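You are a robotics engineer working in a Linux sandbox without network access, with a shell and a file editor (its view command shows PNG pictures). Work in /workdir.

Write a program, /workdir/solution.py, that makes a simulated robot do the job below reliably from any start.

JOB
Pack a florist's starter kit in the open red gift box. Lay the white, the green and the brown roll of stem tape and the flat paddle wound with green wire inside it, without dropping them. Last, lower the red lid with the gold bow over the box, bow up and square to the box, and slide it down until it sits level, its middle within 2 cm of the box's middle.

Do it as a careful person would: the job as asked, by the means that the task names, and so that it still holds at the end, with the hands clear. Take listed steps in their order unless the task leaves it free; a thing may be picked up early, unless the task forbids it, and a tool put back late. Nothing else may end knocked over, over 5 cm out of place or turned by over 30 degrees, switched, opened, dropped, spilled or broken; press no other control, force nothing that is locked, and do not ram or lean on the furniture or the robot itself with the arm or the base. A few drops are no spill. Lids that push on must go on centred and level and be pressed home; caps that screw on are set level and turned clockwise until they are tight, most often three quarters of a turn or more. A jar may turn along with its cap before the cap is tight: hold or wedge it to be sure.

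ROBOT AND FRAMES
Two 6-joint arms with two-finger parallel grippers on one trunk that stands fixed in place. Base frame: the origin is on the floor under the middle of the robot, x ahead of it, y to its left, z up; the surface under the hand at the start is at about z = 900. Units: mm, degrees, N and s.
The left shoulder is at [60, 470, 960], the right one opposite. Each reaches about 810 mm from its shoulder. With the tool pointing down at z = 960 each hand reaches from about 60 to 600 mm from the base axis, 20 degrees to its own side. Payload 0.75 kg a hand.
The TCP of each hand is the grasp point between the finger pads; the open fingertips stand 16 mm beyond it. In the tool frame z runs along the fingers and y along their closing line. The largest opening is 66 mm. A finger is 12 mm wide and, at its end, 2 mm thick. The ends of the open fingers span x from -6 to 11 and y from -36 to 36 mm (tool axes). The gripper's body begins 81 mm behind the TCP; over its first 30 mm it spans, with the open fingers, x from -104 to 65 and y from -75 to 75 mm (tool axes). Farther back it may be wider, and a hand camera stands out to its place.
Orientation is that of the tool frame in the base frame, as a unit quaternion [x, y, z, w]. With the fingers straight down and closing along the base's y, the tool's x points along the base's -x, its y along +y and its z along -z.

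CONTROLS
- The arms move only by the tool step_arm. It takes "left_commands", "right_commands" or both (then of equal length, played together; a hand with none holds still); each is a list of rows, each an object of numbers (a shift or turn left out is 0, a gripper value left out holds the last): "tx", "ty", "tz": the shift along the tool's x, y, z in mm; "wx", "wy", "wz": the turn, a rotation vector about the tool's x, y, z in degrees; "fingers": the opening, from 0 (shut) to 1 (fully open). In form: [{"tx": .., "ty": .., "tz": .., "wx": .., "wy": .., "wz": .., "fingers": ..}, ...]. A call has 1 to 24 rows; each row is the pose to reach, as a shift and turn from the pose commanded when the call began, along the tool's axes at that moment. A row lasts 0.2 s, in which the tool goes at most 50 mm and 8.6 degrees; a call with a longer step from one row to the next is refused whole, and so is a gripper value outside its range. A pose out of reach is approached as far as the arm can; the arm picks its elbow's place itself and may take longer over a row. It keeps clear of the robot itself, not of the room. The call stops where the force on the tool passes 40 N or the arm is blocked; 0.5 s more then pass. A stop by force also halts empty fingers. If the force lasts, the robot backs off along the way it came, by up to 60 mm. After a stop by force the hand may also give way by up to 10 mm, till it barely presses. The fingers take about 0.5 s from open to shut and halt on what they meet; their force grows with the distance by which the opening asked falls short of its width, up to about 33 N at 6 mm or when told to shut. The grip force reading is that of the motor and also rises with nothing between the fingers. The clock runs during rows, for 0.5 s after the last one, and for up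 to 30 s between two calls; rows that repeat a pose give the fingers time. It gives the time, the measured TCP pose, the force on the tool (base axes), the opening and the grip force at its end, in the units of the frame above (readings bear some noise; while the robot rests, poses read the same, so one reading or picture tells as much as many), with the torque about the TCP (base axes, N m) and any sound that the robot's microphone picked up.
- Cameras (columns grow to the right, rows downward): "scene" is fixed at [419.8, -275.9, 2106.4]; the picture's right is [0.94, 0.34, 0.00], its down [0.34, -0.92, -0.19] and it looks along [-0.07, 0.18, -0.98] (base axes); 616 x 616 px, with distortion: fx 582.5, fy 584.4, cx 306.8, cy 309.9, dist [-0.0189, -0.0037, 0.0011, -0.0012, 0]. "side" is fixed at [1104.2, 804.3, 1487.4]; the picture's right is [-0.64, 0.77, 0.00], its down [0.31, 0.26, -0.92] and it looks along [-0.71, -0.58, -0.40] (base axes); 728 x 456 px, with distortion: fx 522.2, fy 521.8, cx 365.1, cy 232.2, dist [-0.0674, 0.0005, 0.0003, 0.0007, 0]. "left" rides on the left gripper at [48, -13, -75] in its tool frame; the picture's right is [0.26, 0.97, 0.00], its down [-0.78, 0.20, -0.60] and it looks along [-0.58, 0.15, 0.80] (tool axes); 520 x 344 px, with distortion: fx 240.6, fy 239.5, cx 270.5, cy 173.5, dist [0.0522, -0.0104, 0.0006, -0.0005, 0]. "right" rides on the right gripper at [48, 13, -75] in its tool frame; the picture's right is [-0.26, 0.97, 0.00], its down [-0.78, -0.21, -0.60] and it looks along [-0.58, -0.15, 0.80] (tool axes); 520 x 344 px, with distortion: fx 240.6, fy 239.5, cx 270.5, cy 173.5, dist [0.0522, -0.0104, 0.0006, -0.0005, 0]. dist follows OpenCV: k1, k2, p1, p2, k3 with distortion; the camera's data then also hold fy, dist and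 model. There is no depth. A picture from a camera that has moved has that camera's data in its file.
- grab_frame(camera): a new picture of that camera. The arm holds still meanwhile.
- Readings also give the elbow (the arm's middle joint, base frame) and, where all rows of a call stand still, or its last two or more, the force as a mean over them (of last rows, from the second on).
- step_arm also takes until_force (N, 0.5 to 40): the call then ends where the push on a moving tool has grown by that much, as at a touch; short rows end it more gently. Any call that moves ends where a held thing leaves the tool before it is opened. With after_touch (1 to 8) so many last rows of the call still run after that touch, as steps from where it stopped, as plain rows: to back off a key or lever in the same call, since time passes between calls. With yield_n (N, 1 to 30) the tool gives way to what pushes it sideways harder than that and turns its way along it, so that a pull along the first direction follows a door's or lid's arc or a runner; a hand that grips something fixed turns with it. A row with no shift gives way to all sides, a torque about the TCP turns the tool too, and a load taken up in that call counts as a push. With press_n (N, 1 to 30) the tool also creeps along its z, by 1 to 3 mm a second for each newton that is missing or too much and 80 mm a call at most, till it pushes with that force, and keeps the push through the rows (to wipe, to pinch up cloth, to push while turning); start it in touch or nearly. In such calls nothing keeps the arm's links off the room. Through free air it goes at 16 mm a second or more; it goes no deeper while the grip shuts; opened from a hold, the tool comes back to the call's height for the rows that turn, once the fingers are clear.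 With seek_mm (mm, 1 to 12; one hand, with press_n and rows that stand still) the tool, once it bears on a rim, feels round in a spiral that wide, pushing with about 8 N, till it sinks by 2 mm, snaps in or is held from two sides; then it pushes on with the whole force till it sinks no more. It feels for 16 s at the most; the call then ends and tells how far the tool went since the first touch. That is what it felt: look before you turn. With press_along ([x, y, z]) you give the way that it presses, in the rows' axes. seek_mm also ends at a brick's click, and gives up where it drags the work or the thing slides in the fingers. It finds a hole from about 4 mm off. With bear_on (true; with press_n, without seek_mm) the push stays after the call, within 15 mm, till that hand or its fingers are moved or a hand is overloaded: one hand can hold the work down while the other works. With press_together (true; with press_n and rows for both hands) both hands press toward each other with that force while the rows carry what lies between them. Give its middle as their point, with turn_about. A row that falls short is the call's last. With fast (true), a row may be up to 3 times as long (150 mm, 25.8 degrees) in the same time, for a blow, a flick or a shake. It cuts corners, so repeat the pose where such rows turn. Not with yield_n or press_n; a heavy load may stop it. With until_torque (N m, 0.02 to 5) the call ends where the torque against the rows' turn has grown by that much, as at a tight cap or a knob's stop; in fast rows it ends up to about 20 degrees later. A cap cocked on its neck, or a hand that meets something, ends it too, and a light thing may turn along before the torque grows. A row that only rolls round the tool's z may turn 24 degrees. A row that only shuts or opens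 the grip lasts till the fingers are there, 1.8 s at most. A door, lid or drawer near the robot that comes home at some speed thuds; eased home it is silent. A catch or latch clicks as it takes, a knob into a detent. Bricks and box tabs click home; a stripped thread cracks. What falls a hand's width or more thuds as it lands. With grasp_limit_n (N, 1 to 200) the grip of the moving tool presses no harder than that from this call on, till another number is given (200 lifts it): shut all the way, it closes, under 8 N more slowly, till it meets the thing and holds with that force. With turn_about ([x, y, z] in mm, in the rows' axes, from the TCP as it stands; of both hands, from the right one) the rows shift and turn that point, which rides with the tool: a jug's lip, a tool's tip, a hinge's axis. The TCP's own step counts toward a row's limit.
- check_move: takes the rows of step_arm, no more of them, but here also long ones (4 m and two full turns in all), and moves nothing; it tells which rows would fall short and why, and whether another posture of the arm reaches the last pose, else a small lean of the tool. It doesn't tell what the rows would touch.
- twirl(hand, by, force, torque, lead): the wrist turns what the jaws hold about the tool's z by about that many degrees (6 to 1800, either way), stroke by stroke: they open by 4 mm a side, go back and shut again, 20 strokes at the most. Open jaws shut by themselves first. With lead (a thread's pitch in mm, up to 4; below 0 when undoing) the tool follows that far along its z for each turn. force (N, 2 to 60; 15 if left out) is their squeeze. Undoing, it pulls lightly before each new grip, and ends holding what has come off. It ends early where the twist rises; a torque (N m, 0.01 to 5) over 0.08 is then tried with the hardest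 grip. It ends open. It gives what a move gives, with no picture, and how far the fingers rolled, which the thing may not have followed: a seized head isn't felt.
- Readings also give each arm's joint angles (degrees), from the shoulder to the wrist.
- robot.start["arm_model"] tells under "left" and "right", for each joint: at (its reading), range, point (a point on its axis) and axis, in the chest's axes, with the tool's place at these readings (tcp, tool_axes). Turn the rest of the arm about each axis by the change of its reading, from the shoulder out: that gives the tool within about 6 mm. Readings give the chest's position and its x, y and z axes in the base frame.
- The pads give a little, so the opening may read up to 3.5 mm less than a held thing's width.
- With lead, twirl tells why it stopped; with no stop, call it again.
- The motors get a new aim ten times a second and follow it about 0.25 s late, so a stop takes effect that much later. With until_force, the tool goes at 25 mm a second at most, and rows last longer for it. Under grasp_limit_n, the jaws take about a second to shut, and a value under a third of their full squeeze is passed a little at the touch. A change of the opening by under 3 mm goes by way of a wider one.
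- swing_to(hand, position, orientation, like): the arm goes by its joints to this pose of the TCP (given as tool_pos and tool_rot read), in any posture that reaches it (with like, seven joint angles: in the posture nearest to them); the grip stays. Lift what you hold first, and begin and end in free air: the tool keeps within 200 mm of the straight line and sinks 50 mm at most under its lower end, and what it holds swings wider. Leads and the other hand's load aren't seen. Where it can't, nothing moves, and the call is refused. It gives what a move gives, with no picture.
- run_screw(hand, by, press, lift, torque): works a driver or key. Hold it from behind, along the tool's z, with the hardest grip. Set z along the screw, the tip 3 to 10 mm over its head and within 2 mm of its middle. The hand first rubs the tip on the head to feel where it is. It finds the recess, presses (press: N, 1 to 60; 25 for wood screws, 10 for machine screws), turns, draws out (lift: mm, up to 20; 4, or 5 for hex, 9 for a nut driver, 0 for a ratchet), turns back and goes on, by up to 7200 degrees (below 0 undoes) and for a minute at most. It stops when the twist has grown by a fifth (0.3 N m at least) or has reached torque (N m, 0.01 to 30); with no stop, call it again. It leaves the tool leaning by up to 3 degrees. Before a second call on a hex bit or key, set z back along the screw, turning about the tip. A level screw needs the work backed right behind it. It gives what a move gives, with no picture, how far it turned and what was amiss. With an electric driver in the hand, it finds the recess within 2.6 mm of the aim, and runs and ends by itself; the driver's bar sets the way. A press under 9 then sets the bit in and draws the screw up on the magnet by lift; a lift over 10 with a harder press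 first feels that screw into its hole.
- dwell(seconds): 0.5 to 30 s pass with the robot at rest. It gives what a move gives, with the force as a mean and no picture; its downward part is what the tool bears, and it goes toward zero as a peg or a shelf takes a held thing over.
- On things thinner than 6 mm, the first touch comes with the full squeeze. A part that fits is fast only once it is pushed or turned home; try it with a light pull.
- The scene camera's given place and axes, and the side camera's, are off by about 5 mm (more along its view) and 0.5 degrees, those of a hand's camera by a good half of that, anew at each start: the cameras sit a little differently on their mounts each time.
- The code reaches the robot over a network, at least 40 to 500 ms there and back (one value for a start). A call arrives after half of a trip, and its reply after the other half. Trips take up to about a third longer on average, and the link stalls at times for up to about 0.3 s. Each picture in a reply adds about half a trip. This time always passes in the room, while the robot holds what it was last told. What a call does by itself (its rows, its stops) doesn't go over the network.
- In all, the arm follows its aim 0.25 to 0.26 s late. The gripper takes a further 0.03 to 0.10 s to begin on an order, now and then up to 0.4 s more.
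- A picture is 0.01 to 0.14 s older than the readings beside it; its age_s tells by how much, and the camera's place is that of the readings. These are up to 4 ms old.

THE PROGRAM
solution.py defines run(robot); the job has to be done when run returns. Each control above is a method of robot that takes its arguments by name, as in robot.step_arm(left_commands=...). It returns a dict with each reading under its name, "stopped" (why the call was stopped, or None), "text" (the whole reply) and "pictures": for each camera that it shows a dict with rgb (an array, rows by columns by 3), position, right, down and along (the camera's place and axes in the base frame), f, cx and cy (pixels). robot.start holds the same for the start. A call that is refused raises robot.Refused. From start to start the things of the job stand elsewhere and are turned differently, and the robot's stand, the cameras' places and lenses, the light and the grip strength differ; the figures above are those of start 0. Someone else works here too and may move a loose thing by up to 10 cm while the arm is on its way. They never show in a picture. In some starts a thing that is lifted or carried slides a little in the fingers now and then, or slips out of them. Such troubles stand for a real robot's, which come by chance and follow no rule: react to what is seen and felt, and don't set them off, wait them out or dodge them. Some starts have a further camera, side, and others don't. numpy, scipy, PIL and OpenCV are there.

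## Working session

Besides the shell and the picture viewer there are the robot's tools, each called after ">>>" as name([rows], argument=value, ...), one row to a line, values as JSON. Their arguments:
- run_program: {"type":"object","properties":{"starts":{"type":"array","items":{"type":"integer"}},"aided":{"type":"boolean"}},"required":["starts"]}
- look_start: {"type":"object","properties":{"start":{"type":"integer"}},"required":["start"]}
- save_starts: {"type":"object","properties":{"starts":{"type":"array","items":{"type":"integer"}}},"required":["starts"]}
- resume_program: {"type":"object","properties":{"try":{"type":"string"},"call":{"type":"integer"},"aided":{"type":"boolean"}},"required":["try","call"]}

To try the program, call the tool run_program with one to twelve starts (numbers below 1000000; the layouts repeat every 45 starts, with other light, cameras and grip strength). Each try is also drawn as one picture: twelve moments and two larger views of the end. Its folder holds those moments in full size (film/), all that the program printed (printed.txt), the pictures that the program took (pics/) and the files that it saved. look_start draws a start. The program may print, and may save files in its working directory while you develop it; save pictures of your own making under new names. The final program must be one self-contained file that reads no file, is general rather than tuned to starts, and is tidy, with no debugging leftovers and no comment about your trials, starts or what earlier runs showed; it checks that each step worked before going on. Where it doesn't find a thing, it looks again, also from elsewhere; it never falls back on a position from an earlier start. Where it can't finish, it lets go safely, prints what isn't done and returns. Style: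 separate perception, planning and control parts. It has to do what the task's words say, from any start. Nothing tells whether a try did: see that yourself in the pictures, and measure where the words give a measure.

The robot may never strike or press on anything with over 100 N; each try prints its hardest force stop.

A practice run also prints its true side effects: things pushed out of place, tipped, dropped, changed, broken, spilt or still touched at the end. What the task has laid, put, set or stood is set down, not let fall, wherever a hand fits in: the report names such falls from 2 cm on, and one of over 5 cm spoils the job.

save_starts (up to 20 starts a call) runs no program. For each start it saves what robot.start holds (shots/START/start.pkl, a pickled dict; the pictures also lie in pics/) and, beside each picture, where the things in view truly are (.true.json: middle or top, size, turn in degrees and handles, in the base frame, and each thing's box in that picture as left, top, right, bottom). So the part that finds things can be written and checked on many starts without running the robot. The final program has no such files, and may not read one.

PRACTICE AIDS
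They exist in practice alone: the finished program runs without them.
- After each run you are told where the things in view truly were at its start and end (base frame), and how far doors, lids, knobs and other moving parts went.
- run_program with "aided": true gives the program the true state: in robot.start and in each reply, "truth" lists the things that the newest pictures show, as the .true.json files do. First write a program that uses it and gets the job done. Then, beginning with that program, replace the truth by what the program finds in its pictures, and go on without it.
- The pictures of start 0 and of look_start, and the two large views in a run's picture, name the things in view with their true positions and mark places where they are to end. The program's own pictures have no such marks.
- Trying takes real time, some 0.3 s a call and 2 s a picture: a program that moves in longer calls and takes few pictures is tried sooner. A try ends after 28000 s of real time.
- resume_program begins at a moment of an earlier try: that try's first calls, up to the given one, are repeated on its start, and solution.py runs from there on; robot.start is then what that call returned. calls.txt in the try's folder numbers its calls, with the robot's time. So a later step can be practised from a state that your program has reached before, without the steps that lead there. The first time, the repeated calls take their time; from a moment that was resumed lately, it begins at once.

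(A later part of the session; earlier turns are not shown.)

```bash
cd /workdir; cat src/7_planning.py
```

```text
# ======================================================================================
# Planning: which arm takes a thing, how, and where it sets it down
# ======================================================================================

STRETCH_LIMIT = 587.0
EMPTY_TRAVEL_Z = 1080.0
CARRY_Z = TABLE_Z + BOX_HEIGHT + 32
YAWS = np.arange(0, 360, 15.0)


def tool_pose(point, facing, lean):
    """The fingers close across the facing, and lean from straight down toward it."""
    return Pose(point, turn(facing * UP) @ turn((0, 180 - lean, 0)))


def fingertips_at(point, facing, lean, beyond=0.0):
    return tool_pose(point, facing, lean) @ Pose((-3, 0, beyond - FINGER_REACH))


def raised(arm, pose, height):
    """The pose higher up, and leaning outward as much more as the arm needs to reach it."""
    pose = pose.shifted(height * UP)
    axis = direction(arm.outward(pose.p) - 90)
    for _ in range(6):
        excess = arm.stretch(pose) - STRETCH_LIMIT
        if excess < 0.2:
            break
        pose = pose.nudged(np.r_[0, 0, 0, axis * min(excess / 3, 12)])
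    return pose


def lookouts(arm, point):
    """Poses from which the hand's camera sees a point on the table, the best one first."""
    shoulder = arm.linkage.shoulder
    distance = np.clip(length((point - shoulder)[:2]) - 150, 270, 490)
    for aside in (0, 14, -14):
        facing = arm.outward(point) + aside
        yield tool_pose(shoulder + direction(facing) * distance + 120 * UP, facing - 2 * aside, 0)


def hooked(level, shoulder, tilt, depth, out):
    """The lid near its level pose on the rim: its corner toward the shoulder tilted down and put
    depth below the rim and out from the box's corner."""
    corners = direction(level.yaw + np.arange(45, 360, 90))
    toward = corners[np.argmax(corners @ (shoulder - level.p))]
    pivot = Pose(level.p + toward * LID_HALF * np.sqrt(2))
    moved = pivot.nudged(np.r_[toward * out - UP * depth, np.cross(UP, toward) * tilt])
    return moved @ pivot.inverse() @ level


def hand_points(shut, opening):
    """Points round what the fingers sweep and under the gripper, too dense to pass through a wall."""
    lines, inner, outer = [], shut / 2, opening / 2
    for side, (tip, middle, root) in itertools.product((-1, 1), ((-2, -19, -27), (8.5, 20, 24))):
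        edge = [(tip, inner, FINGER_REACH), (tip, outer + 0.5, FINGER_REACH), (middle, outer + 24, -40),
                (root, outer + 29, -52), (root, outer + 29, -80), (root, inner + 3, -80), (root, inner + 3, -50)]
        lines.append(np.array(edge) * (1, side, 1))
    for (x0, x1), y, z in (((-22, 34), 77, -80), ((-104, -22), 25, -80), ((34, 65), 32, -72)):
        lines.append(np.array([(x0, -y, z), (x1, -y, z), (x1, y, z), (x0, y, z)], float))
    return np.concatenate([dotted(line, 6) for line in lines])


class Handling:
    """The ways to pinch a thing (hand poses in its axes), its width in them and the opening round it."""

    def __init__(self, points, leans, cost_of_lean, width, opening, facing=0.0, ground=0.0):
        ways = list(itertools.product(points, leans))
        self.grips = Pose.array([fingertips_at(point, facing, lean, self.depth(point[2] - ground, lean))
                                 for point, lean in ways])
        self.costs = np.array([cost_of_lean * lean + 0.03 * abs(point[0]) for point, lean in ways])
        self.width, self.opening = width, opening

    @staticmethod
    def depth(height, lean):
        """How far the fingertips may pass a point at that height and just stay clear of the ground."""
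        return (height - 2.5 - 5.3 * np.sin(np.radians(lean))) / np.cos(np.radians(lean))


ROLL_HANDLING = Handling([(0, y, 8) for y in both(21.5)], (0, 6, 12, 17, 22, 27, 32), 0.08, 21.7, 39)
PADDLE_HANDLING = Handling([(x, 0, 9) for x in (0, -20)], (0, 10, 18, 25, 32, 39), 0.05, 49.3, 64)
LID_HANDLING = Handling([(0, 0, 42)], (0, 10, 18, 25, 31, 37, 43, 49, 55), 0.05, 15.3, 42, 3, LID_HEIGHT)


def handling_of(thing):
    return {"lid": LID_HANDLING, "paddle": PADDLE_HANDLING}.get(thing.name, ROLL_HANDLING)


@dataclass
class Leg:
    """One carry or pull: the arm, the thing's pose to start from, the hand on it, and the pose to end in."""
    arm: ArmModel
    start: Pose
    grip: Pose
    end: Pose
    final: bool
    merit: float


def best_of(legs):
    return max((leg for leg in legs if leg.merit > -np.inf), key=lambda leg: leg.merit, default=None)


def joined(first, second):
    """The merit of two steps together: mostly that of the worse one."""
    return 0.85 * np.minimum(first, second) + 0.15 * np.maximum(first, second)


class Planner:
    """Rates hand poses at a thing by the room and reach that they leave, in mm; under ROOM is too tight."""

    ROOM, AMPLE = 2.0, 9.0

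    def __init__(self, world, thing, shut=0.0, opening=0.0):
        self.world, self.thing = world, thing
        self.others = world.apart_from(thing)
        self.hand_points = hand_points(shut, opening)

    def room(self, points, ground):
        gaps = [other.gap(points, ground + 1.5) for other in self.others] + [self.world.table.gap(points)]
        return np.min(gaps, axis=0).min(axis=-1)

    def room_on_table(self, poses):
        return self.room(poses.apply(self.thing.foot) + 6 * UP, TABLE_Z)

    def rate(self, arm, poses, grips):
        """The merit of each of the thing's poses (rows) with each grip (columns) for an arm."""
        hands, middle = poses[:, None] @ grips, poses.p.mean(axis=0)
        sample = raised(arm, tool_pose(middle, arm.outward(middle), 0), 0)
        readings = hands.shifted(arm.linkage.wrist(arm.reading_for(sample)) - arm.linkage.wrist(sample))
        joints, spare = arm.linkage.joints(readings), STRETCH_LIMIT - arm.linkage.stretch(readings)
        roll, bend, facing = np.abs(np.moveaxis(joints[..., 3:], -1, 0))
        possible = (spare > 0) & (spare < 340) & (roll < 95) & (bend > 18) & (bend < 118) & (facing < 112)
        merit = np.where(possible, np.minimum(self.ROOM + 0.15 * spare, self.AMPLE), -np.inf)
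        for ground in np.unique(poses.p[:, 2].round()):
            chosen = possible & (poses.p[:, 2].round() == ground)[:, None]
            if chosen.any():
                room = self.room(hands[chosen].apply(self.hand_points), ground)
                merit[chosen] = np.minimum(merit[chosen], room)
        return np.where(merit >= self.ROOM, merit - 0.008 * facing, -np.inf)

    def allows(self, arm, pose, grip):
        return self.rate(arm, Pose.array([pose]), Pose.array([grip])).max() > -np.inf


class Pile:
    """The height of what lies in the box, on a grid in the box's axes."""

    CELL, HALF = 2.0, 46

    def __init__(self, box, packed):
        self.frame = box.world
        cells = np.indices((2 * self.HALF + 1,) * 2).reshape(2, -1).T - self.HALF
        floor = self.frame.apply(np.c_[self.CELL * cells, np.full(len(cells), BOX_FLOOR)])
        eye = self.frame.p + 1e5 * UP
        rays = unit(floor - eye)
        heights = np.maximum(eye[2] + cast(eye, rays, packed)[0] * rays[:, 2], floor[:, 2])
        self.heights = heights.reshape(2 * self.HALF + 1, -1)
        self.wary_heights = cv2.dilate(self.heights, cv2.getStructuringElement(cv2.MORPH_ELLIPSE, (7, 7)))

    def lowered(self, thing, pose):
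        """The pose come to rest on what is under it, and how far it is from tipping off."""
        points = pose.apply(thing.foot)
        cells = np.rint(self.frame.local(points)[:, :2] / self.CELL).astype(int) + self.HALF
        cells = tuple(np.clip(cells, 0, 2 * self.HALF).T)
        top = self.wary_heights[cells].max()
        levers = (points - pose.p)[self.heights[cells] > top - 2]
        footing = (levers @ direction(YAWS).T).max(axis=0).min() if len(levers) else 0
        return pose.shifted((top - pose.p[2]) * UP), max(footing, -10)


class CarryPlanner(Planner):
    """Plans how a thing gets into or onto the box, if need be by way of a spot on the table.

    Each further attempt at a thing is less keen on detours and more on other grips."""

    RELAY_COST = 2.5

    def __init__(self, world, thing, attempt):
        ways = handling_of(thing)
        super().__init__(world, thing, ways.width, ways.opening)
        self.grips, self.relay_cost = ways.grips, self.RELAY_COST * (1 + attempt)
        whims = np.random.default_rng(attempt).random(len(ways.costs))
        self.costs = ways.costs + whims * np.clip(attempt - 2, 0, 4)
        goals = self.lid_goals() if thing is world.lid else self.packing_goals()
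        for least in (self.ROOM, -np.inf):
            self.goals = [goal for goal in goals if goal[1] >= least]
            self.ending = self.goal_merits()
            if self.ending:
                break

    def alike(self, pose):
        """The poses in which the thing would lie just as in this one."""
        yaws = np.arange(0, 360, self.thing.period) if self.thing.period else YAWS
        return [pose @ Pose.level(0, 0, 0, yaw) for yaw in yaws]

    def lid_goals(self):
        """The lid square on the box, as high as where it has to be level, with the most it may merit."""
        return [(self.world.box.world @ Pose.level(0, 0, BOX_HEIGHT, yaw), self.AMPLE) for yaw in YAWS[::6]]

    def packing_goals(self):
        """Poses in the box, on its floor or on what lies there, with the most that each may merit."""
        box, thing, goals = self.world.box, self.thing, []
        packed = [other for other in self.others if other.parent is box]
        pile = Pile(box, packed)
        spots = [xy for xy in itertools.product(range(-42, 43, 7), repeat=2) if packed or length(xy) < 26]
        for spot, yaw in itertools.product(spots + [other.pose.p[:2] for other in packed], thing.yaws(15)):
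            pose, footing = pile.lowered(thing, box.world @ Pose.level(*spot, 0, yaw))
            room = BOX_INNER_HALF - np.abs(box.world.local(pose.apply(thing.foot))[:, :2]).max()
            if room >= self.ROOM and pose.p[2] + thing.height < TABLE_Z + BOX_HEIGHT - 3:
                merit = min(0.45 * footing - 4, room) - 0.08 * max(length(spot) - 12, 0)
                goals += [(goal, merit) for goal in self.alike(pose)]
        return goals

    def table_spots(self):
        """Spots between the arms, each as poses turned all round, with the most that these may merit."""
        radius = np.linalg.norm(self.thing.foot, axis=1).max()
        spots = np.array([(x, y, TABLE_Z) for x in range(290, 640, 35) for y in range(-315, 316, 35)], float)
        for spot in spots[self.world.table.inside(spots) > 0.7 * radius + 25]:
            poses = Pose.array([Pose.level(*spot, yaw) for yaw in YAWS])
            room = self.room_on_table(poses) - 4
            if room.max() >= self.ROOM:
                yield poses, np.where(room >= self.ROOM, room, -np.inf)

    def merits_at(self, arm, poses, limits):
        return np.minimum(self.rate(arm, poses, self.grips), np.array(limits)[:, None])

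    def goal_merits(self):
        """For each arm that reaches a goal, the merit of each goal with each grip."""
        if not self.goals:
            return {}
        poses, limits = zip(*self.goals)
        merits = {arm: self.merits_at(arm, Pose.array(poses), limits) for arm in self.world.arms}
        return {arm: merit for arm, merit in merits.items() if merit.max() > -np.inf}

    def onward_merits(self, poses):
        """What the last leg would merit if the thing lay in each of these poses, which go all round."""
        merits = [joined(ending.max(axis=0), self.rate(arm, poses, self.grips)) - self.costs
                  for arm, ending in self.ending.items()]
        turns = len(self.alike(Pose()))
        return np.tile(np.max(merits, axis=(0, 2)).reshape(turns, -1).max(axis=0), turns)

    def next_leg(self):
        """The best leg to a goal, or to a spot from where a goal can be reached."""
        starts = Pose.array(self.alike(self.thing.world))
        taking = {arm: self.rate(arm, starts, self.grips) for arm in self.world.arms}

        def best_leg(arm, ends, merits, final):
            merits = joined(taking[arm].max(axis=0), merits) - self.costs - self.relay_cost * (not final)
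            end, grip = np.unravel_index(merits.argmax(), merits.shape)
            start = starts[taking[arm][:, grip].argmax()]
            return Leg(arm, start, self.grips[grip], ends[end], final, merits.max())

        legs = [best_leg(arm, [pose for pose, _ in self.goals], self.ending[arm], True) for arm in self.ending]
        takers = [arm for arm in taking if taking[arm].max() > -np.inf]
        if takers and legs and max(leg.merit for leg in legs) < self.AMPLE - self.relay_cost - 1.5:
            for poses, room in self.table_spots():
                limits = np.minimum(self.onward_merits(poses), room)
                if limits.max() - self.relay_cost > max(leg.merit for leg in legs):
                    legs += [best_leg(arm, poses, self.merits_at(arm, poses, limits), False) for arm in takers]
        return best_of(legs)


class PullPlanner(Planner):
    """Plans how the shut fingertips slide a thing nearer that can't be reached or gripped where it is."""

    def touch(self, toward):
        """Where the fingertips go, in the thing's axes: inside the box's wall, or pressed on any other."""
        if self.thing is self.world.box:
            return toward * (BOX_INNER_HALF / np.abs(toward).max() - 20) + (BOX_HEIGHT - 14) * UP
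        return toward * 62 * (self.thing is self.world.lid) + (self.thing.height - 8) * UP

    def next_leg(self):
        start, legs = self.thing.world, []
        is_box = self.thing is self.world.box
        distances, leans = ((26, 38), (0, 10, 20)) if is_box else ((40, 70, 100, 130), (0, 15, 30, 40, 50))
        for arm, aside, distance in itertools.product(self.world.arms, range(-75, 76, 15), distances):
            outward = arm.outward(start.p)
            toward = -direction(outward + aside)
            way = Pose.array(start.way_to(start.shifted(toward * distance), 12))
            room = min(self.room_on_table(way).min() - 4, self.world.table.inside(way.p[-1]) - 70)
            if room < self.ROOM:
                continue
            touch = start.apply(self.touch(toward @ start.R))
            grips = start.inverse() @ Pose.array([fingertips_at(touch, outward, lean) for lean in leans])
            merits = self.rate(arm, Pose.array([start, way[0], way[-1]]), grips).min(axis=0)
            merits = np.minimum(merits, room) - 0.03 * np.array(leans)
            gain = distance * np.cos(np.radians(aside)) - length(start.p - arm.linkage.shoulder)
            legs.append(Leg(arm, start, grips[merits.argmax()], way[-1], False, merits.max() + 0.06 * gain))
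        return best_of(legs)
```

```bash
cd /workdir; cat src/9_job.py; cat dev/full.py; cat dev/stats.py
```

```text
# ======================================================================================
# The job: each round begins with empty hands out of the way and a fresh look at the table
# ======================================================================================

class Job:
    ROUNDS, ATTEMPTS = 50, 14
    PRESS = 2.5
    HOOK_TILT, HOOK_DEPTH, HOOK_CLEAR, HOOK_PUSH = 7.0, 8.0, 8.0, 6.0

    def __init__(self, robot):
        self.arms = [Arm(robot, side) for side in ("left", "right")]
        self.world = World(robot, self.arms)
        self.calibrated, self.fallen = set(), set()
        self.attempts = Counter()
        self.box_pulled = False

    # ---------------------------------------------------------------- looking

    def expect(self, arm, doubts, **options):
        """Looks from the hand, and raises Trouble if a thing isn't about where it should be."""
        before = {thing: thing.pose.p for thing in doubts}
        fit = self.world.look(arm, doubts, **options)
        for thing in doubts:
            if fit.lacks(thing) or (thing.parent is not arm.hand and length(thing.pose.p - before[thing]) > 10):
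                raise Trouble(f"the {thing.name} isn't where it was expected")

    def calibrate(self, arm):
        """Looks at the box from the hand, to learn where the hand truly is."""
        for pose in lookouts(arm, self.world.box.pose.p):
            arm.travel(pose, opening=40)
            if self.world.look(arm, {}).share() > 0.6:
                self.calibrated.add(arm)
                break
        arm.park()

    def search(self, thing):
        """Looks for a thing from the hands: in the box, and then all over the table."""
        spots = [np.array([520.0, y, TABLE_Z]) for y in (0, 280, -280)]
        for spot in ([self.world.box.pose.p] if self.world.box.found else []) + spots:
            for arm in (arm for arm in self.arms if length(spot - arm.linkage.shoulder) < 780):
                arm.travel(next(lookouts(arm, spot)), opening=FULL_OPENING)
                self.world.look(arm, {})
                self.world.find_missing(TopView(self.world.picture(arm)))
                arm.park()
                if thing.found:
                    return
        raise Trouble(f"the {thing.name} can't be found")

    def check_hold(self, thing, leg, **options):
        """Measures how the thing lies in the fingers. Tells whether it is still as it was taken."""
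        if leg.arm.opening < 3:
            raise Trouble(f"the {thing.name} has left the fingers")
        self.expect(leg.arm, {thing: doubt(2, 2.5), self.world.box: self.world.box.loose(0.8, 0.5)}, **options)
        slide = leg.grip.inverse().step_to(thing.pose)
        return length(slide[:3]) < 6 and length(slide[3:]) < 8

    # ---------------------------------------------------------------- handling

    def approach(self, thing, leg, opening):
        """Brings the fingers down to the thing, looking on the way. Gives the shift that is missing."""
        arm = leg.arm
        thing.parent, thing.pose = None, leg.start
        propped = thing is not self.world.box and (thing.pose.tilt > 3 or thing.pose.p[2] > TABLE_Z + 6)
        arm.travel(raised(arm, thing.pose @ leg.grip, 70), opening=opening)
        for height, pace in ((30, 10), (14, 6), (0, 4)):
            self.expect(arm, {thing: thing.loose(3, 3) + World.ASKEW * propped})
            miss = arm.move(raised(arm, thing.pose @ leg.grip, height), pace)
        return miss

    def take(self, thing, leg):
        arm, ways = leg.arm, handling_of(thing)
        miss = self.approach(thing, leg, ways.opening)
        leg.start = thing.pose
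        if length(miss) > 7:
            raise Trouble(f"the fingers don't get down at the {thing.name}")
        if length(miss) > 3:
            arm.move((thing.pose @ leg.grip).shifted(miss), 4)
        arm.set_opening(0)
        if abs(arm.opening - ways.width) > 4:
            arm.set_opening(ways.opening)
            raise Trouble(f"the fingers missed the {thing.name}")
        thing.attach(arm.hand)
        self.fallen.discard(thing)
        arm.rise(25)
        if not self.check_hold(thing, leg):
            raise Trouble(f"the {thing.name} has slid in the fingers")

    def confirm_leg(self, thing, leg, end, **options):
        """Raises Trouble if the thing has slid so that the hand can't set it down at the end."""
        if not self.check_hold(thing, leg, **options):
            ways = handling_of(thing)
            planner = Planner(self.world, thing, ways.width, ways.opening)
            if not planner.allows(leg.arm, end.world, thing.pose.inverse()):
                raise Trouble(f"the {thing.name} has slid in the fingers")

    def let_go(self, arm, thing, pose):
        arm.set_opening(handling_of(thing).opening)
        thing.parent, thing.pose = None, pose
        self.world.register(thing)
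        arm.rise(45)

    def lay(self, thing, leg):
        """Carries the thing over and sets it down, in the box or on the table."""
        arm, end = leg.arm, Frame(leg.end)
        end.attach(self.world.box if leg.final else None)
        above = raised(arm, end.world @ thing.pose.inverse(), CARRY_Z - end.world.p[2])
        arm.travel(above, above.p[2])
        self.confirm_leg(thing, leg, end)
        for height, pace in ((14, 8), (-self.PRESS, 4)):
            if length(arm.move(raised(arm, end.world @ thing.pose.inverse(), height), pace)) > 13:
                raise Trouble(f"the {thing.name} doesn't get down")
        self.let_go(arm, thing, end.world)
        self.expect(arm, {thing: thing.loose(3, 3)})
        self.world.register(thing)

    def close(self, lid, leg):
        """Hooks one corner of the lid over the box's, which squares the two, and slides it down."""
        arm, box, rim = leg.arm, self.world.box, Frame(leg.end)
        rim.attach(box)
        tilt, depth, clear, push = self.HOOK_TILT, self.HOOK_DEPTH, self.HOOK_CLEAR, self.HOOK_PUSH

        def hand_for(*stage):
            return hooked(rim.world, arm.linkage.shoulder, *stage) @ lid.pose.inverse()

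        above = raised(arm, hand_for(tilt, 0, clear), 32)
        arm.travel(above, above.p[2] - 8)
        self.confirm_leg(lid, leg, rim, with_scene=True)
        arm.move(raised(arm, hand_for(tilt, 0, clear), 8), 6)
        self.confirm_leg(lid, leg, rim, with_scene=True)
        for stage in ((tilt, depth, clear), (tilt, depth, -push), (0, depth + 4, -push - 2),
                      (0, depth + 8, 0), (0, LID_DEPTH + self.PRESS, 0)):
            arm.move(hand_for(*stage), 3)
        self.world.look(arm, {lid: doubt(2, 3), box: box.loose(4, 2)}, with_scene=True)
        if not self.world.in_place(lid):
            raise Trouble("the lid didn't go down")
        box.pose = Pose.level(*lid.world.p[:2], TABLE_Z, box.pose.yaw + wrap(lid.world.yaw - box.pose.yaw, 90))
        self.let_go(arm, lid, rim.world.shifted(-LID_DEPTH * UP))
        self.expect(arm, {lid: doubt((1, 1, 5), (2, 2, 1)), box: box.loose(3, 1)}, with_scene=True)
        self.world.register(lid)

    def put_back(self, thing, leg):
        """Sets a thing that is still in the fingers down where it was taken from."""
        arm, home = leg.arm, leg.start @ leg.grip
        with suppress(Trouble):
            arm.set_opening(0)
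            if arm.opening >= 3 and length((arm.hand.pose.p - home.p)[:2]) > 15:
                above = raised(arm, home, max(CARRY_Z - leg.start.p[2], 20))
                arm.travel(above, above.p[2])
        if length((arm.hand.pose.p - home.p)[:2]) > 15:
            home = arm.hand.pose.shifted((TABLE_Z - thing.corners()[:, 2].min()) * UP)
        with suppress(Trouble):
            for height in np.arange(-self.PRESS, arm.hand.pose.p[2] - home.p[2], 15)[::-1]:
                if arm.opening < 3 or arm.move(raised(arm, home, height), 5)[2] < -9:
                    break
        if arm.opening < 3:
            self.fallen.add(thing)
        thing.parent, thing.found = None, False
        arm.set_opening(handling_of(thing).opening)

    def carry(self, thing, leg):
        try:
            self.take(thing, leg)
            (self.close if thing is self.world.lid and leg.final else self.lay)(thing, leg)
        except Trouble:
            if thing.parent is leg.arm.hand:
                self.put_back(thing, leg)
            raise

    def pull(self, thing):
        leg = PullPlanner(self.world, thing).next_leg()
        if leg is None:
            raise Trouble(f"the {thing.name} is out of reach")
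        miss = self.approach(thing, leg, 0)
        thing.found = False
        if length(miss) > (7 if thing is self.world.box else 16):
            raise Trouble(f"the fingers don't get down at the {thing.name}")
        leg.arm.move(thing.pose.shifted(leg.end.p - leg.start.p) @ leg.grip, 6)
        leg.arm.rise(45)

    # ---------------------------------------------------------------- the course of the job

    def undone(self):
        """What isn't in its place, or fell there, in the order of the job."""
        return [thing for thing in self.world.kit + [self.world.lid]
                if not thing.found or thing.parent is not self.world.box or thing in self.fallen]

    def get_ready(self):
        for arm in self.arms:
            arm.park()
        self.world.survey()

    def advance(self, thing):
        """Takes the thing one leg nearer to its place."""
        world = self.world
        if not world.box.found:
            self.search(world.box)
        for arm in self.arms:
            if arm not in self.calibrated:
                self.calibrate(arm)
        if not thing.found:
            return self.search(thing)
        planner = CarryPlanner(world, thing, self.attempts[thing] - 1)
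        leg = planner.next_leg()
        if thing.parent is world.box and (leg is None or self.attempts[thing] > self.ATTEMPTS / 2):
            print(f"The {thing.name} fell into its place and can't be laid anew.")
            self.fallen.discard(thing)
        elif leg:
            self.carry(thing, leg)
        elif planner.ending:
            self.pull(thing)
        elif not self.box_pulled:
            self.pull(world.box)
            self.box_pulled = True
        else:
            raise Trouble(f"there is no place within reach for the {thing.name}")

    def do(self):
        for _ in range(self.ROUNDS):
            try:
                self.get_ready()
                thing = next(iter(self.undone()), None)
                self.attempts[thing] += 1
                if thing is None or self.attempts[thing] > self.ATTEMPTS:
                    break
                self.advance(thing)
            except Trouble as trouble:
                print(f"Setback: {trouble}.")
        for arm in self.arms:
            with suppress(Trouble):
                arm.park()
        left = ", ".join(thing.name for thing in self.undone())
        print(f"Not done. Not in place: {left}." if left else "The kit is in the box and the lid is on.")


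def run(robot):
    Job(robot).do()
import sys; sys.path.insert(0,'/workdir/dev')
from probe import *
def run(robot):
    R=Spy(robot); hook(R); Job.ROUNDS=24
    try: Job(R).do()
    except Exception: R.log(traceback.format_exc()); traceback.print_exc()
import re,sys,glob,numpy as np
rows=[]
for d in sys.argv[1:]:
    L=open(d+'/log.txt').read().split('\n'); g=[];p=[]
    for i,l in enumerate(L):
        m=re.match(r'\[(\d+)\]\s+opening (\d+) ([\d.]+)',l)
        if m and 'miss' in L[i-1]:
            v=[float(x) for x in re.search(r'miss \[(.*?)\]',L[i-1])[1].split()]
            (g if m[2]=='0' else p).append('%.0f/%.0f'%(np.hypot(*v[:2]),v[2])+(':'+m[3] if m[2]=='0' else ''))
    low=[]
    for l in L:
        if ' look ' in l:
            sh={k:(int(a),int(b)) for k,a,b in re.findall(r'(\w+):(\d+)/(\d+)',l)}
            for k in re.findall(r'(\w+) d\[',l):
                if k in sh and sh[k][1]>=25 and sh[k][0]/sh[k][1]<0.62: low.append(l.split()[0]+k+':%d/%d'%sh[k])
    print(d,'\n  grasp',*g,'\n  place',*p,'\n  low',*low)
```

>>> run_program(starts=[145,181,182,183,185,186,187,188,189,191,192,193], aided=true)

```text
start 145: the program ran to its end; ended at 309 s after 163 calls; force stops 0; side effects: none; picture: runs/024_start145/film.png
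truly, at the start (base frame, mm): stem tape middle [567.0, 257.0, 906.0], turned -41.0 degrees; gift box top [590.0, 75.0, 904.0], turned -80.0 degrees; stem tape middle [453.0, 265.0, 906.0], turned -99.0 degrees; stem tape middle [358.0, 73.0, 906.0], turned 141.0 degrees; paddle of florist wire middle [365.0, -68.0, 909.0], turned 103.0 degrees; box lid middle [490.0, -260.0, 926.0], turned -67.0 degrees; gift box middle [590.0, 75.0, 936.0], turned -80.0 degrees
truly, at the end (base frame, mm): stem tape middle [564.0, 117.0, 910.0], turned -89.0 degrees; gift box top [566.0, 97.0, 904.0], turned -78.0 degrees; stem tape middle [565.0, 115.0, 923.0], turned -146.0 degrees; stem tape middle [572.0, 118.0, 936.0], turned 160.0 degrees; paddle of florist wire middle [572.0, 111.0, 952.0], turned 147.0 degrees; box lid middle [566.0, 98.0, 972.0], turned -78.0 degrees; gift box middle [566.0, 97.0, 936.0], turned -78.0 degrees
The kit is in the box and the lid is on.

start 181: the program ran to its end; ended at 346 s after 175 calls; force stops 0; side effects: none; picture: runs/024_start181/film.png
truly, at the start (base frame, mm): stem tape middle [499.0, 326.0, 906.0], turned -126.0 degrees; gift box top [561.0, 67.0, 904.0], turned 17.0 degrees; stem tape middle [372.0, 395.0, 906.0], turned -158.0 degrees; stem tape middle [343.0, 185.0, 906.0], turned -154.0 degrees; paddle of florist wire middle [319.0, -61.0, 909.0], turned 35.0 degrees; box lid middle [567.0, -188.0, 926.0], turned -21.0 degrees; gift box middle [561.0, 67.0, 936.0], turned 17.0 degrees
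truly, at the end (base frame, mm): stem tape middle [558.0, 89.0, 910.0], turned 177.0 degrees; stem tape middle [558.0, 90.0, 923.0], turned 145.0 degrees; stem tape middle [559.0, 90.0, 936.0], turned 179.0 degrees; paddle of florist wire middle [559.0, 84.0, 952.0], turned 153.0 degrees; box lid middle [561.0, 70.0, 972.0], turned 108.0 degrees; gift box middle [562.0, 71.0, 936.0], turned 18.0 degrees
The kit is in the box and the lid is on.

start 182: the program ran to its end; ended at 258 s after 130 calls; force stops 0; side effects: none; picture: runs/024_start182/film.png
truly, at the start (base frame, mm): stem tape middle [495.0, 262.0, 906.0], turned 158.0 degrees; gift box top [538.0, -7.0, 904.0], turned 106.0 degrees; stem tape middle [369.0, 290.0, 906.0], turned -93.0 degrees; stem tape middle [358.0, 100.0, 906.0], turned 38.0 degrees; paddle of florist wire middle [373.0, -60.0, 909.0], turned 86.0 degrees; box lid middle [541.0, -221.0, 926.0], turned -178.0 degrees; gift box middle [538.0, -7.0, 936.0], turned 106.0 degrees
truly, at the end (base frame, mm): stem tape middle [534.0, 14.0, 910.0], turned 114.0 degrees; gift box top [538.0, -5.0, 904.0], turned 107.0 degrees; stem tape middle [536.0, 7.0, 923.0], turned -135.0 degrees; stem tape middle [532.0, 15.0, 936.0], turned 44.0 degrees; paddle of florist wire middle [525.0, 14.0, 952.0], turned 48.0 degrees; box lid middle [538.0, -6.0, 972.0], turned -163.0 degrees; gift box middle [538.0, -5.0, 936.0], turned 107.0 degrees
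The kit is in the box and the lid is on.

start 183: the program ran to its end; ended at 289 s after 140 calls; force stops 0; side effects: none; picture: runs/024_start183/film.png
truly, at the start (base frame, mm): stem tape middle [457.0, 183.0, 906.0], turned -70.0 degrees; gift box top [481.0, -58.0, 904.0], turned 4.0 degrees; stem tape middle [323.0, 75.0, 906.0], turned -18.0 degrees; stem tape middle [325.0, -41.0, 906.0], turned -38.0 degrees; paddle of florist wire middle [312.0, -192.0, 909.0], turned 104.0 degrees; box lid middle [502.0, -361.0, 926.0], turned -87.0 degrees; gift box middle [481.0, -58.0, 936.0], turned 4.0 degrees
truly, at the end (base frame, mm): stem tape middle [481.0, -36.0, 910.0], turned -108.0 degrees; gift box top [483.0, -63.0, 904.0], turned 4.0 degrees; stem tape middle [484.0, -44.0, 923.0], turned -58.0 degrees; stem tape middle [485.0, -44.0, 936.0], turned -51.0 degrees; paddle of florist wire middle [483.0, -43.0, 952.0], turned 33.0 degrees; box lid middle [483.0, -64.0, 972.0], turned -176.0 degrees; gift box middle [483.0, -63.0, 936.0], turned 4.0 degrees
Setback: the green roll isn't where it was expected.
The kit is in the box and the lid is on.

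start 185: the program ran to its end; ended at 283 s after 151 calls; force stops 0; side effects: none; picture: runs/024_start185/film.png
truly, at the start (base frame, mm): stem tape middle [468.0, 334.0, 906.0], turned -172.0 degrees; gift box top [550.0, 117.0, 904.0], turned 69.0 degrees; stem tape middle [314.0, 248.0, 906.0], turned 85.0 degrees; stem tape middle [327.0, 145.0, 906.0], turned -21.0 degrees; paddle of florist wire middle [309.0, -56.0, 909.0], turned -75.0 degrees; box lid middle [583.0, -187.0, 926.0], turned -96.0 degrees; gift box middle [550.0, 117.0, 936.0], turned 69.0 degrees
truly, at the end (base frame, mm): stem tape middle [531.0, 114.0, 910.0], turned -177.0 degrees; stem tape middle [531.0, 113.0, 923.0], turned 110.0 degrees; stem tape middle [529.0, 115.0, 936.0], turned -13.0 degrees; paddle of florist wire middle [538.0, 113.0, 952.0], turned -65.0 degrees; box lid middle [551.0, 115.0, 972.0], turned -21.0 degrees; gift box middle [552.0, 116.0, 936.0], turned 69.0 degrees
The kit is in the box and the lid is on.

start 186: the program ran to its end; ended at 330 s after 175 calls; force stops 0; side effects: none; picture: runs/024_start186/film.png
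truly, at the start (base frame, mm): stem tape middle [500.0, 112.0, 906.0], turned 91.0 degrees; gift box top [539.0, -44.0, 904.0], turned -174.0 degrees; stem tape middle [323.0, 121.0, 906.0], turned -54.0 degrees; stem tape middle [302.0, 6.0, 906.0], turned 31.0 degrees; paddle of florist wire middle [345.0, -299.0, 909.0], turned -43.0 degrees; box lid middle [529.0, -301.0, 926.0], turned 15.0 degrees; gift box middle [539.0, -44.0, 936.0], turned -174.0 degrees
truly, at the end (base frame, mm): stem tape middle [519.0, -45.0, 910.0], turned 22.0 degrees; gift box top [539.0, -42.0, 904.0], turned -174.0 degrees; stem tape middle [524.0, -44.0, 923.0], turned -105.0 degrees; stem tape middle [521.0, -45.0, 936.0], turned -23.0 degrees; paddle of florist wire middle [526.0, -44.0, 952.0], turned 51.0 degrees; box lid middle [538.0, -43.0, 972.0], turned 6.0 degrees; gift box middle [539.0, -42.0, 936.0], turned -174.0 degrees
The kit is in the box and the lid is on.

start 187: the program ran to its end; ended at 302 s after 151 calls; force stops 0; side effects: none; picture: runs/024_start187/film.png
truly, at the start (base frame, mm): stem tape middle [636.0, 297.0, 906.0], turned 17.0 degrees; gift box top [553.0, 120.0, 904.0], turned -90.0 degrees; stem tape middle [499.0, 384.0, 906.0], turned -72.0 degrees; stem tape middle [401.0, 237.0, 906.0], turned -173.0 degrees; paddle of florist wire middle [344.0, -22.0, 909.0], turned -32.0 degrees; box lid middle [568.0, -110.0, 926.0], turned -173.0 degrees; gift box middle [553.0, 120.0, 936.0], turned -90.0 degrees
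truly, at the end (base frame, mm): stem tape middle [532.0, 115.0, 910.0], turned 12.0 degrees; stem tape middle [531.0, 110.0, 923.0], turned -63.0 degrees; stem tape middle [530.0, 112.0, 936.0], turned -173.0 degrees; paddle of florist wire middle [539.0, 119.0, 952.0], turned -44.0 degrees; box lid middle [553.0, 120.0, 972.0], turned 0.0 degrees; gift box middle [553.0, 119.0, 936.0], turned -90.0 degrees
The kit is in the box and the lid is on.

start 188: the program ran to its end; ended at 369 s after 174 calls; force stops 0; side effects: none; picture: runs/024_start188/film.png
truly, at the start (base frame, mm): stem tape middle [605.0, 123.0, 906.0], turned 153.0 degrees; gift box top [450.0, -96.0, 904.0], turned -90.0 degrees; stem tape middle [342.0, 164.0, 906.0], turned 4.0 degrees; stem tape middle [317.0, -124.0, 906.0], turned 4.0 degrees; paddle of florist wire middle [335.0, -274.0, 909.0], turned 100.0 degrees; box lid middle [529.0, -330.0, 926.0], turned -91.0 degrees; gift box middle [450.0, -96.0, 936.0], turned -90.0 degrees
truly, at the end (base frame, mm): stem tape middle [470.0, -111.0, 910.0], turned 152.0 degrees; stem tape middle [474.0, -109.0, 923.0], turned 98.0 degrees; stem tape middle [474.0, -109.0, 936.0], turned -10.0 degrees; paddle of florist wire middle [468.0, -105.0, 952.0], turned 46.0 degrees; box lid middle [455.0, -94.0, 972.0], turned -179.0 degrees; gift box middle [456.0, -94.0, 936.0], turned -89.0 degrees
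The kit is in the box and the lid is on.

start 189: the program ran to its end; ended at 316 s after 152 calls; force stops 0; side effects: none; picture: runs/024_start189/film.png
truly, at the start (base frame, mm): stem tape middle [529.0, 304.0, 906.0], turned 120.0 degrees; gift box top [547.0, 83.0, 904.0], turned -79.0 degrees; stem tape middle [393.0, 255.0, 906.0], turned 8.0 degrees; stem tape middle [307.0, 120.0, 906.0], turned 6.0 degrees; paddle of florist wire middle [313.0, -69.0, 909.0], turned 71.0 degrees; box lid middle [506.0, -159.0, 926.0], turned 68.0 degrees; gift box middle [547.0, 83.0, 936.0], turned -79.0 degrees
truly, at the end (base frame, mm): stem tape middle [551.0, 100.0, 910.0], turned 56.0 degrees; gift box top [553.0, 82.0, 904.0], turned -79.0 degrees; stem tape middle [553.0, 100.0, 923.0], turned -41.0 degrees; stem tape middle [559.0, 96.0, 936.0], turned 20.0 degrees; paddle of florist wire middle [559.0, 89.0, 952.0], turned 160.0 degrees; box lid middle [553.0, 83.0, 972.0], turned 101.0 degrees; gift box middle [553.0, 82.0, 936.0], turned -79.0 degrees
The kit is in the box and the lid is on.

start 191: the program ran to its end; ended at 330 s after 171 calls; force stops 0; side effects: none; picture: runs/024_start191/film.png
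truly, at the start (base frame, mm): stem tape middle [461.0, 246.0, 906.0], turned -140.0 degrees; gift box top [553.0, 39.0, 904.0], turned -108.0 degrees; stem tape middle [340.0, 170.0, 906.0], turned -53.0 degrees; stem tape middle [307.0, 3.0, 906.0], turned 171.0 degrees; paddle of florist wire middle [376.0, -198.0, 909.0], turned -137.0 degrees; box lid middle [509.0, -372.0, 926.0], turned -173.0 degrees; gift box middle [553.0, 39.0, 936.0], turned -108.0 degrees
truly, at the end (base frame, mm): stem tape middle [532.0, 43.0, 910.0], turned -129.0 degrees; stem tape middle [532.0, 43.0, 923.0], turned -27.0 degrees; stem tape middle [531.0, 43.0, 936.0], turned -150.0 degrees; paddle of florist wire middle [543.0, 48.0, 952.0], turned -64.0 degrees; box lid middle [554.0, 38.0, 972.0], turned -19.0 degrees; gift box middle [553.0, 39.0, 936.0], turned -109.0 degrees
The kit is in the box and the lid is on.

start 192: the program ran to its end; ended at 399 s after 174 calls; force stops 0; side effects: none; picture: runs/024_start192/film.png
truly, at the start (base frame, mm): stem tape middle [327.0, 157.0, 906.0], turned 96.0 degrees; gift box top [510.0, -33.0, 904.0], turned 87.0 degrees; stem tape middle [331.0, 260.0, 906.0], turned 88.0 degrees; stem tape middle [310.0, 35.0, 906.0], turned 72.0 degrees; paddle of florist wire middle [306.0, -124.0, 909.0], turned 83.0 degrees; box lid middle [511.0, -258.0, 926.0], turned -107.0 degrees; gift box middle [510.0, -33.0, 936.0], turned 87.0 degrees
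truly, at the end (base frame, mm): stem tape middle [514.0, -50.0, 910.0], turned 132.0 degrees; stem tape middle [515.0, -51.0, 923.0], turned 57.0 degrees; stem tape middle [516.0, -52.0, 936.0], turned 49.0 degrees; paddle of florist wire middle [517.0, -46.0, 952.0], turned 13.0 degrees; box lid middle [510.0, -31.0, 972.0], turned 178.0 degrees; gift box middle [511.0, -32.0, 936.0], turned 87.0 degrees
The kit is in the box and the lid is on.

start 193: the program ran to its end; ended at 436 s after 193 calls; force stops 0; side effects: none; picture: runs/024_start193/film.png
truly, at the start (base frame, mm): stem tape middle [574.0, 82.0, 906.0], turned -68.0 degrees; gift box top [471.0, -75.0, 904.0], turned 99.0 degrees; stem tape middle [463.0, 77.0, 906.0], turned 51.0 degrees; stem tape middle [307.0, -23.0, 906.0], turned 112.0 degrees; paddle of florist wire middle [341.0, -305.0, 909.0], turned -85.0 degrees; box lid middle [516.0, -358.0, 926.0], turned 79.0 degrees; gift box middle [471.0, -75.0, 936.0], turned 99.0 degrees
truly, at the end (base frame, mm): stem tape middle [465.0, -131.0, 910.0], turned -74.0 degrees; gift box top [440.0, -124.0, 904.0], turned 99.0 degrees; stem tape middle [468.0, -129.0, 923.0], turned 106.0 degrees; stem tape middle [470.0, -131.0, 936.0], turned 120.0 degrees; paddle of florist wire middle [465.0, -126.0, 952.0], turned -111.0 degrees; box lid middle [440.0, -124.0, 972.0], turned 9.0 degrees; gift box middle [440.0, -124.0, 936.0], turned 99.0 degrees
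Setback: the box isn't where it was expected.
The kit is in the box and the lid is on.
```

```bash
cd /workdir; ls runs/024_start145 | head -30; cat dev/probe.py | head -120; grep -n -i "pull\|leg\|setback\|trouble" runs/024_start145/log.txt | head -40; echo; grep -n -i "pull\|leg\|setback\|trouble" runs/024_start193/log.txt | head -40
```

```text
an
calls.txt
film
film.png
lag.txt
log.txt
pics
printed.txt
solution.py
st
"""dev only: wraps the robot to keep truth, logs to a file, saves annotated pictures"""
from util import *
import lib, os, time, traceback
class Spy:
    def __init__(s,robot):
        s.r=robot; s.start=robot.start; s.Refused=robot.Refused; s.truth=robot.start.get('truth'); s.n=0; s.frames=[]; s.last=robot.start; s.out=open('log.txt','w')
    def __getattr__(s,k):
        f=getattr(s.r,k)
        def g(**kw):
            r=f(**kw); s.n+=1
            if r.get('truth'): s.truth=r['truth']
            if k!='grab_frame': s.last=r
            else: s.frames.append({'pictures':r['pictures']})
            if r.get('stopped'): s.log('STOPPED',r['stopped'][:260])
            for key in r:
                if 'sound' in key or 'heard' in key: s.log('SOUND',key,r[key])
            return r
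        return g
    def log(s,*a): print(f'[{s.n}]',*a,file=s.out,flush=True)
    def true(s,name,near=None):
        if not s.truth: return ''
        T=s.truth['things'] if isinstance(s.truth,dict) else s.truth
        key={'box':'gift box','lid':'box lid','paddle':'paddle'}.get(name,'stem')
        c=[t for t in T or [] if 'centre' in t and t['name'].startswith(key)]
        if not c: return 'T?'
        t=min(c,key=lambda t:length(np.array(t['centre'])-near)) if near is not None else c[0]
        return "T(%.0f %.0f z%.0f-%.0f y%.0f t%.0f)"%(*t['centre'][:2],*t['foot_top_z'],t['yaw'],t['tilt'])
def fmt(P): return '(%.1f %.1f %.1f y%.1f t%.1f)'%(*P.p,P.yaw,P.tilt)
def v(a): return '['+' '.join('%.1f'%x for x in a)+']'
def fitstr(fit): return ' '.join(f'{getattr(b,"name","f").split()[0]}:{int(fit.matched[b])}/{int(fit.due[b])}' for b in fit.due if fit.due[b])+f' c{fit.cost:.0f}'
def wrapm(cls,name,after=None,before=None):
    f=getattr(cls,name)
    def g(self,*a,**k):
        b=before(self,*a,**k) if before else None
        r=f(self,*a,**k)
        if after: after(self,r,b,*a,**k)
        return r
    setattr(cls,name,g)
def snap(spy,w,tag='',pic=None,arm='same'):
    pic=pic or w.lastpic; arm=w.lastarm if arm=='same' else arm
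    im=draw(pic,w.known()+(arm.fingers if arm else []),w.bodies(),1.5); os.makedirs('an',exist_ok=True)
    cv2.imwrite(f'an/{spy.n:03d}_{tag}.jpg',im)
def hook(R):
    log=R.log
    def pic(w,r,b,arm=None): w.lastpic,w.lastarm=r,arm; w.pics=(getattr(w,'pics',[])+[(r,arm)])[-2:]
    wrapm(World,'picture',pic)
    def look(w,fit,b,arm,doubts,**k):
        log('look',fitstr(fit),'dh',v(b[0].step_to(arm.hand.pose)),*[f'{t.name.split()[0]} d{v(p.step_to(t.pose))} {fmt(t.world)} {R.true(t.name,t.world.p)}' for t,p in b[1].items()])
        for p,a in w.pics[-2 if k.get('with_scene') else -1:]: snap(R,w,'look' if a else 'scene',p,a)
    def state(w,*a):
        keep=w.robot,w.table,getattr(w,'pics',[]),getattr(w,'lastpic',None); w.robot=w.table=w.lastpic=None; w.pics=[]
        for x in w.arms: x.robot=None
        b=pickle.dumps((w,)+a)
        w.robot,w.table,w.pics,w.lastpic=keep
        for x in w.arms: x.robot=keep[0]
        R.frames=[]; return b
    def store(kind,b):
        os.makedirs('st',exist_ok=True); pickle.dump((b,R.frames,R.truth),open(f'st/{R.n:03d}_{kind}.pkl','wb'))
    wrapm(World,'look',look,lambda w,arm,doubts,**k:(arm.hand.pose,{t:t.pose for t in doubts}))
    wrapm(World,'look',lambda w,r,b,*a,**k:store('look',b),lambda w,arm,doubts,**k:state(w,arm,doubts,k))
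    wrapm(World,'survey',lambda w,r,b,*a,**k:store('survey',b),lambda w,*a:state(w,*a))
    def survey(w,r,b,*a):
        log('survey',*[f"{t.name.split()[0]}{fmt(t.world) if t.found else ' LOST'}{R.true(t.name,t.world.p)}" for t in w.things if not t.found or not b[t][1] or length(b[t][0].p-t.world.p)>2.5]); snap(R,w,'survey')
    wrapm(World,'survey',survey,lambda w,*a:{t:(t.world,t.found) for t in w.things})
    def leg(p,l,b,*a,**k):
        log('=== PLAN' if type(p) is CarryPlanner else '=== PULL',p.thing.name,l and f'{l.arm.side} lean {180-l.grip.tilt:.0f} final {l.final} merit {l.merit:.1f} end {fmt(l.end)} stretch {l.arm.stretch(l.start@l.grip):.0f} {l.arm.stretch(l.end@l.grip):.0f}','%.0fs'%(time.time()-b))
    for c in(CarryPlanner,PullPlanner): wrapm(c,'next_leg',leg,lambda *a,**k:time.time())
    wrapm(Arm,'move',lambda a,r,b,goal,*x,**k: log('  miss',v(a.hand.pose.step_to(goal)),'F',v(a.force),'w',a.opening))
    wrapm(Arm,'set_opening',lambda a,r,b,o: log('  opening',o,a.opening))
    wrapm(Trouble,'__init__',lambda e,r,b,m: log('TROUBLE',m[:150]))
    def pr(*a): log('PRINT',*a); print(*a)
    lib.print=pr
    lagof=lambda a: wrap(a.linkage.joints(a.command)-a.joints)
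    lagf=open('lag.txt','w')
    def sent(a,r,b,commands,*x,**k):
        seq=[b[1]]+list(commands); J=[a.linkage.joints(c) for c in seq[-3:]]
        print(json.dumps(dict(n=R.n,side=a.side,before=list(b[0]),after=list(a.joints),lag=list(lagof(a)),lag0=list(b[2]),last=list(J[-1]-J[-2]),rows=len(commands),w=a.opening,F=list(a.force))),file=lagf,flush=True)
    wrapm(Arm,'send',sent,lambda a,*x,**k:(a.joints,a.command,lagof(a)))
5:[13] === PULL box left lean 20 final False merit -30.0 end (559.7 98.9 900.0 y9.8 t0.0) stretch 546 511 2s

14:[24] TROUBLE the box isn't where it was expected
19:[28] PRINT Setback: the box isn't where it was expected.
```

```bash
cd /workdir; python3 dev/stats.py runs/024_*
```

```text
runs/024_start145 
  grasp 1/0:21.6 2/0:22.1 1/0:21.9 1/1:49.3 1/0:14.8 1/1:15.3 
  place 1/-3 1/-3 2/-2 2/-3 0/-2 
  low [149]box:24/40
runs/024_start181 
  grasp 1/1:22.6 0/1:22.5 1/-0:22.7 1/0:49.6 1/2:49.4 1/-1:15.1 0/1:15.1 
  place 2/-3 2/-2 1/-2 1/-3 1/-2 1/-1 
  low
runs/024_start182 
  grasp 0/-0:21.7 1/-1:22.4 1/-1:22.5 1/1:49.4 1/1:15.5 
  place 1/-4 2/-3 1/-3 2/-3 
  low
runs/024_start183 
  grasp 0/0:22.8 1/-1:22.2 1/0:22.9 1/1:49.2 1/2:15.5 
  place 3/-4 1/-3 2/-2 2/-2 
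  low [39]green:6/185 [126]box:46/75
runs/024_start185 
  grasp 1/0:21.5 1/0:21.5 1/0:21.9 1/0:49.2 1/0:15.1 1/0:15.2 
  place 2/-4 1/-4 1/-3 1/-3 0/-3 
  low [137]box:69/122
runs/024_start186 
  grasp 0/0:21.3 0/0:21.6 0/-1:22.7 1/0:22.1 1/1:49.3 0/-0:14.8 2/0:15.1 
  place 0/-3 1/-4 0/-3 1/-3 1/-3 1/-2 
  low
runs/024_start187 
  grasp 1/-1:21.8 1/-0:21.9 0/0:22.4 1/1:49.6 1/-0:15.0 2/2:15.6 
  place 2/-3 3/-3 1/-2 1/-3 1/-2 
  low [111]box:17/38
runs/024_start188 
  grasp 1/-1:22.4 1/1:20.8 1/1:20.9 1/2:21.3 1/1:21.2 1/1:49.3 1/1:14.7 
  place 0/-2 1/-4 2/-1 1/-3 2/-2 0/-2 
  low [167]box:25/58
runs/024_start189 
  grasp 1/0:21.9 1/-0:22.3 0/0:22.8 1/1:49.5 1/0:15.1 1/1:15.1 
  place 1/-3 1/-2 1/-2 1/-2 1/-2 
  low
runs/024_start191 
  grasp 0/1:21.8 1/0:22.4 1/0:23.3 1/0:49.2 1/2:49.3 0/1:15.0 1/2:14.9 
  place 1/-4 2/-3 1/-4 1/-4 1/-3 1/-3 
  low
runs/024_start192 
  grasp 1/-0:21.6 1/0:21.7 1/-1:21.6 1/-0:22.1 1/-0:21.8 0/1:49.3 0/-0:15.4 
  place 1/-3 1/-3 1/-2 2/-3 0/-2 1/-4 
  low [47]white:96/159 [131]box:90/148 [156]box:54/88
runs/024_start193 
  grasp 1/-1:22.3 0/-0:22.1 1/-0:22.4 1/-0:21.4 1/-0:22.5 1/0:21.5 1/-0:49.4 1/-0:15.3 
  place 1/-2 1/-2 1/-3 1/-2 2/-3 1/-2 2/-2 
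  low [24]box:0/89
```

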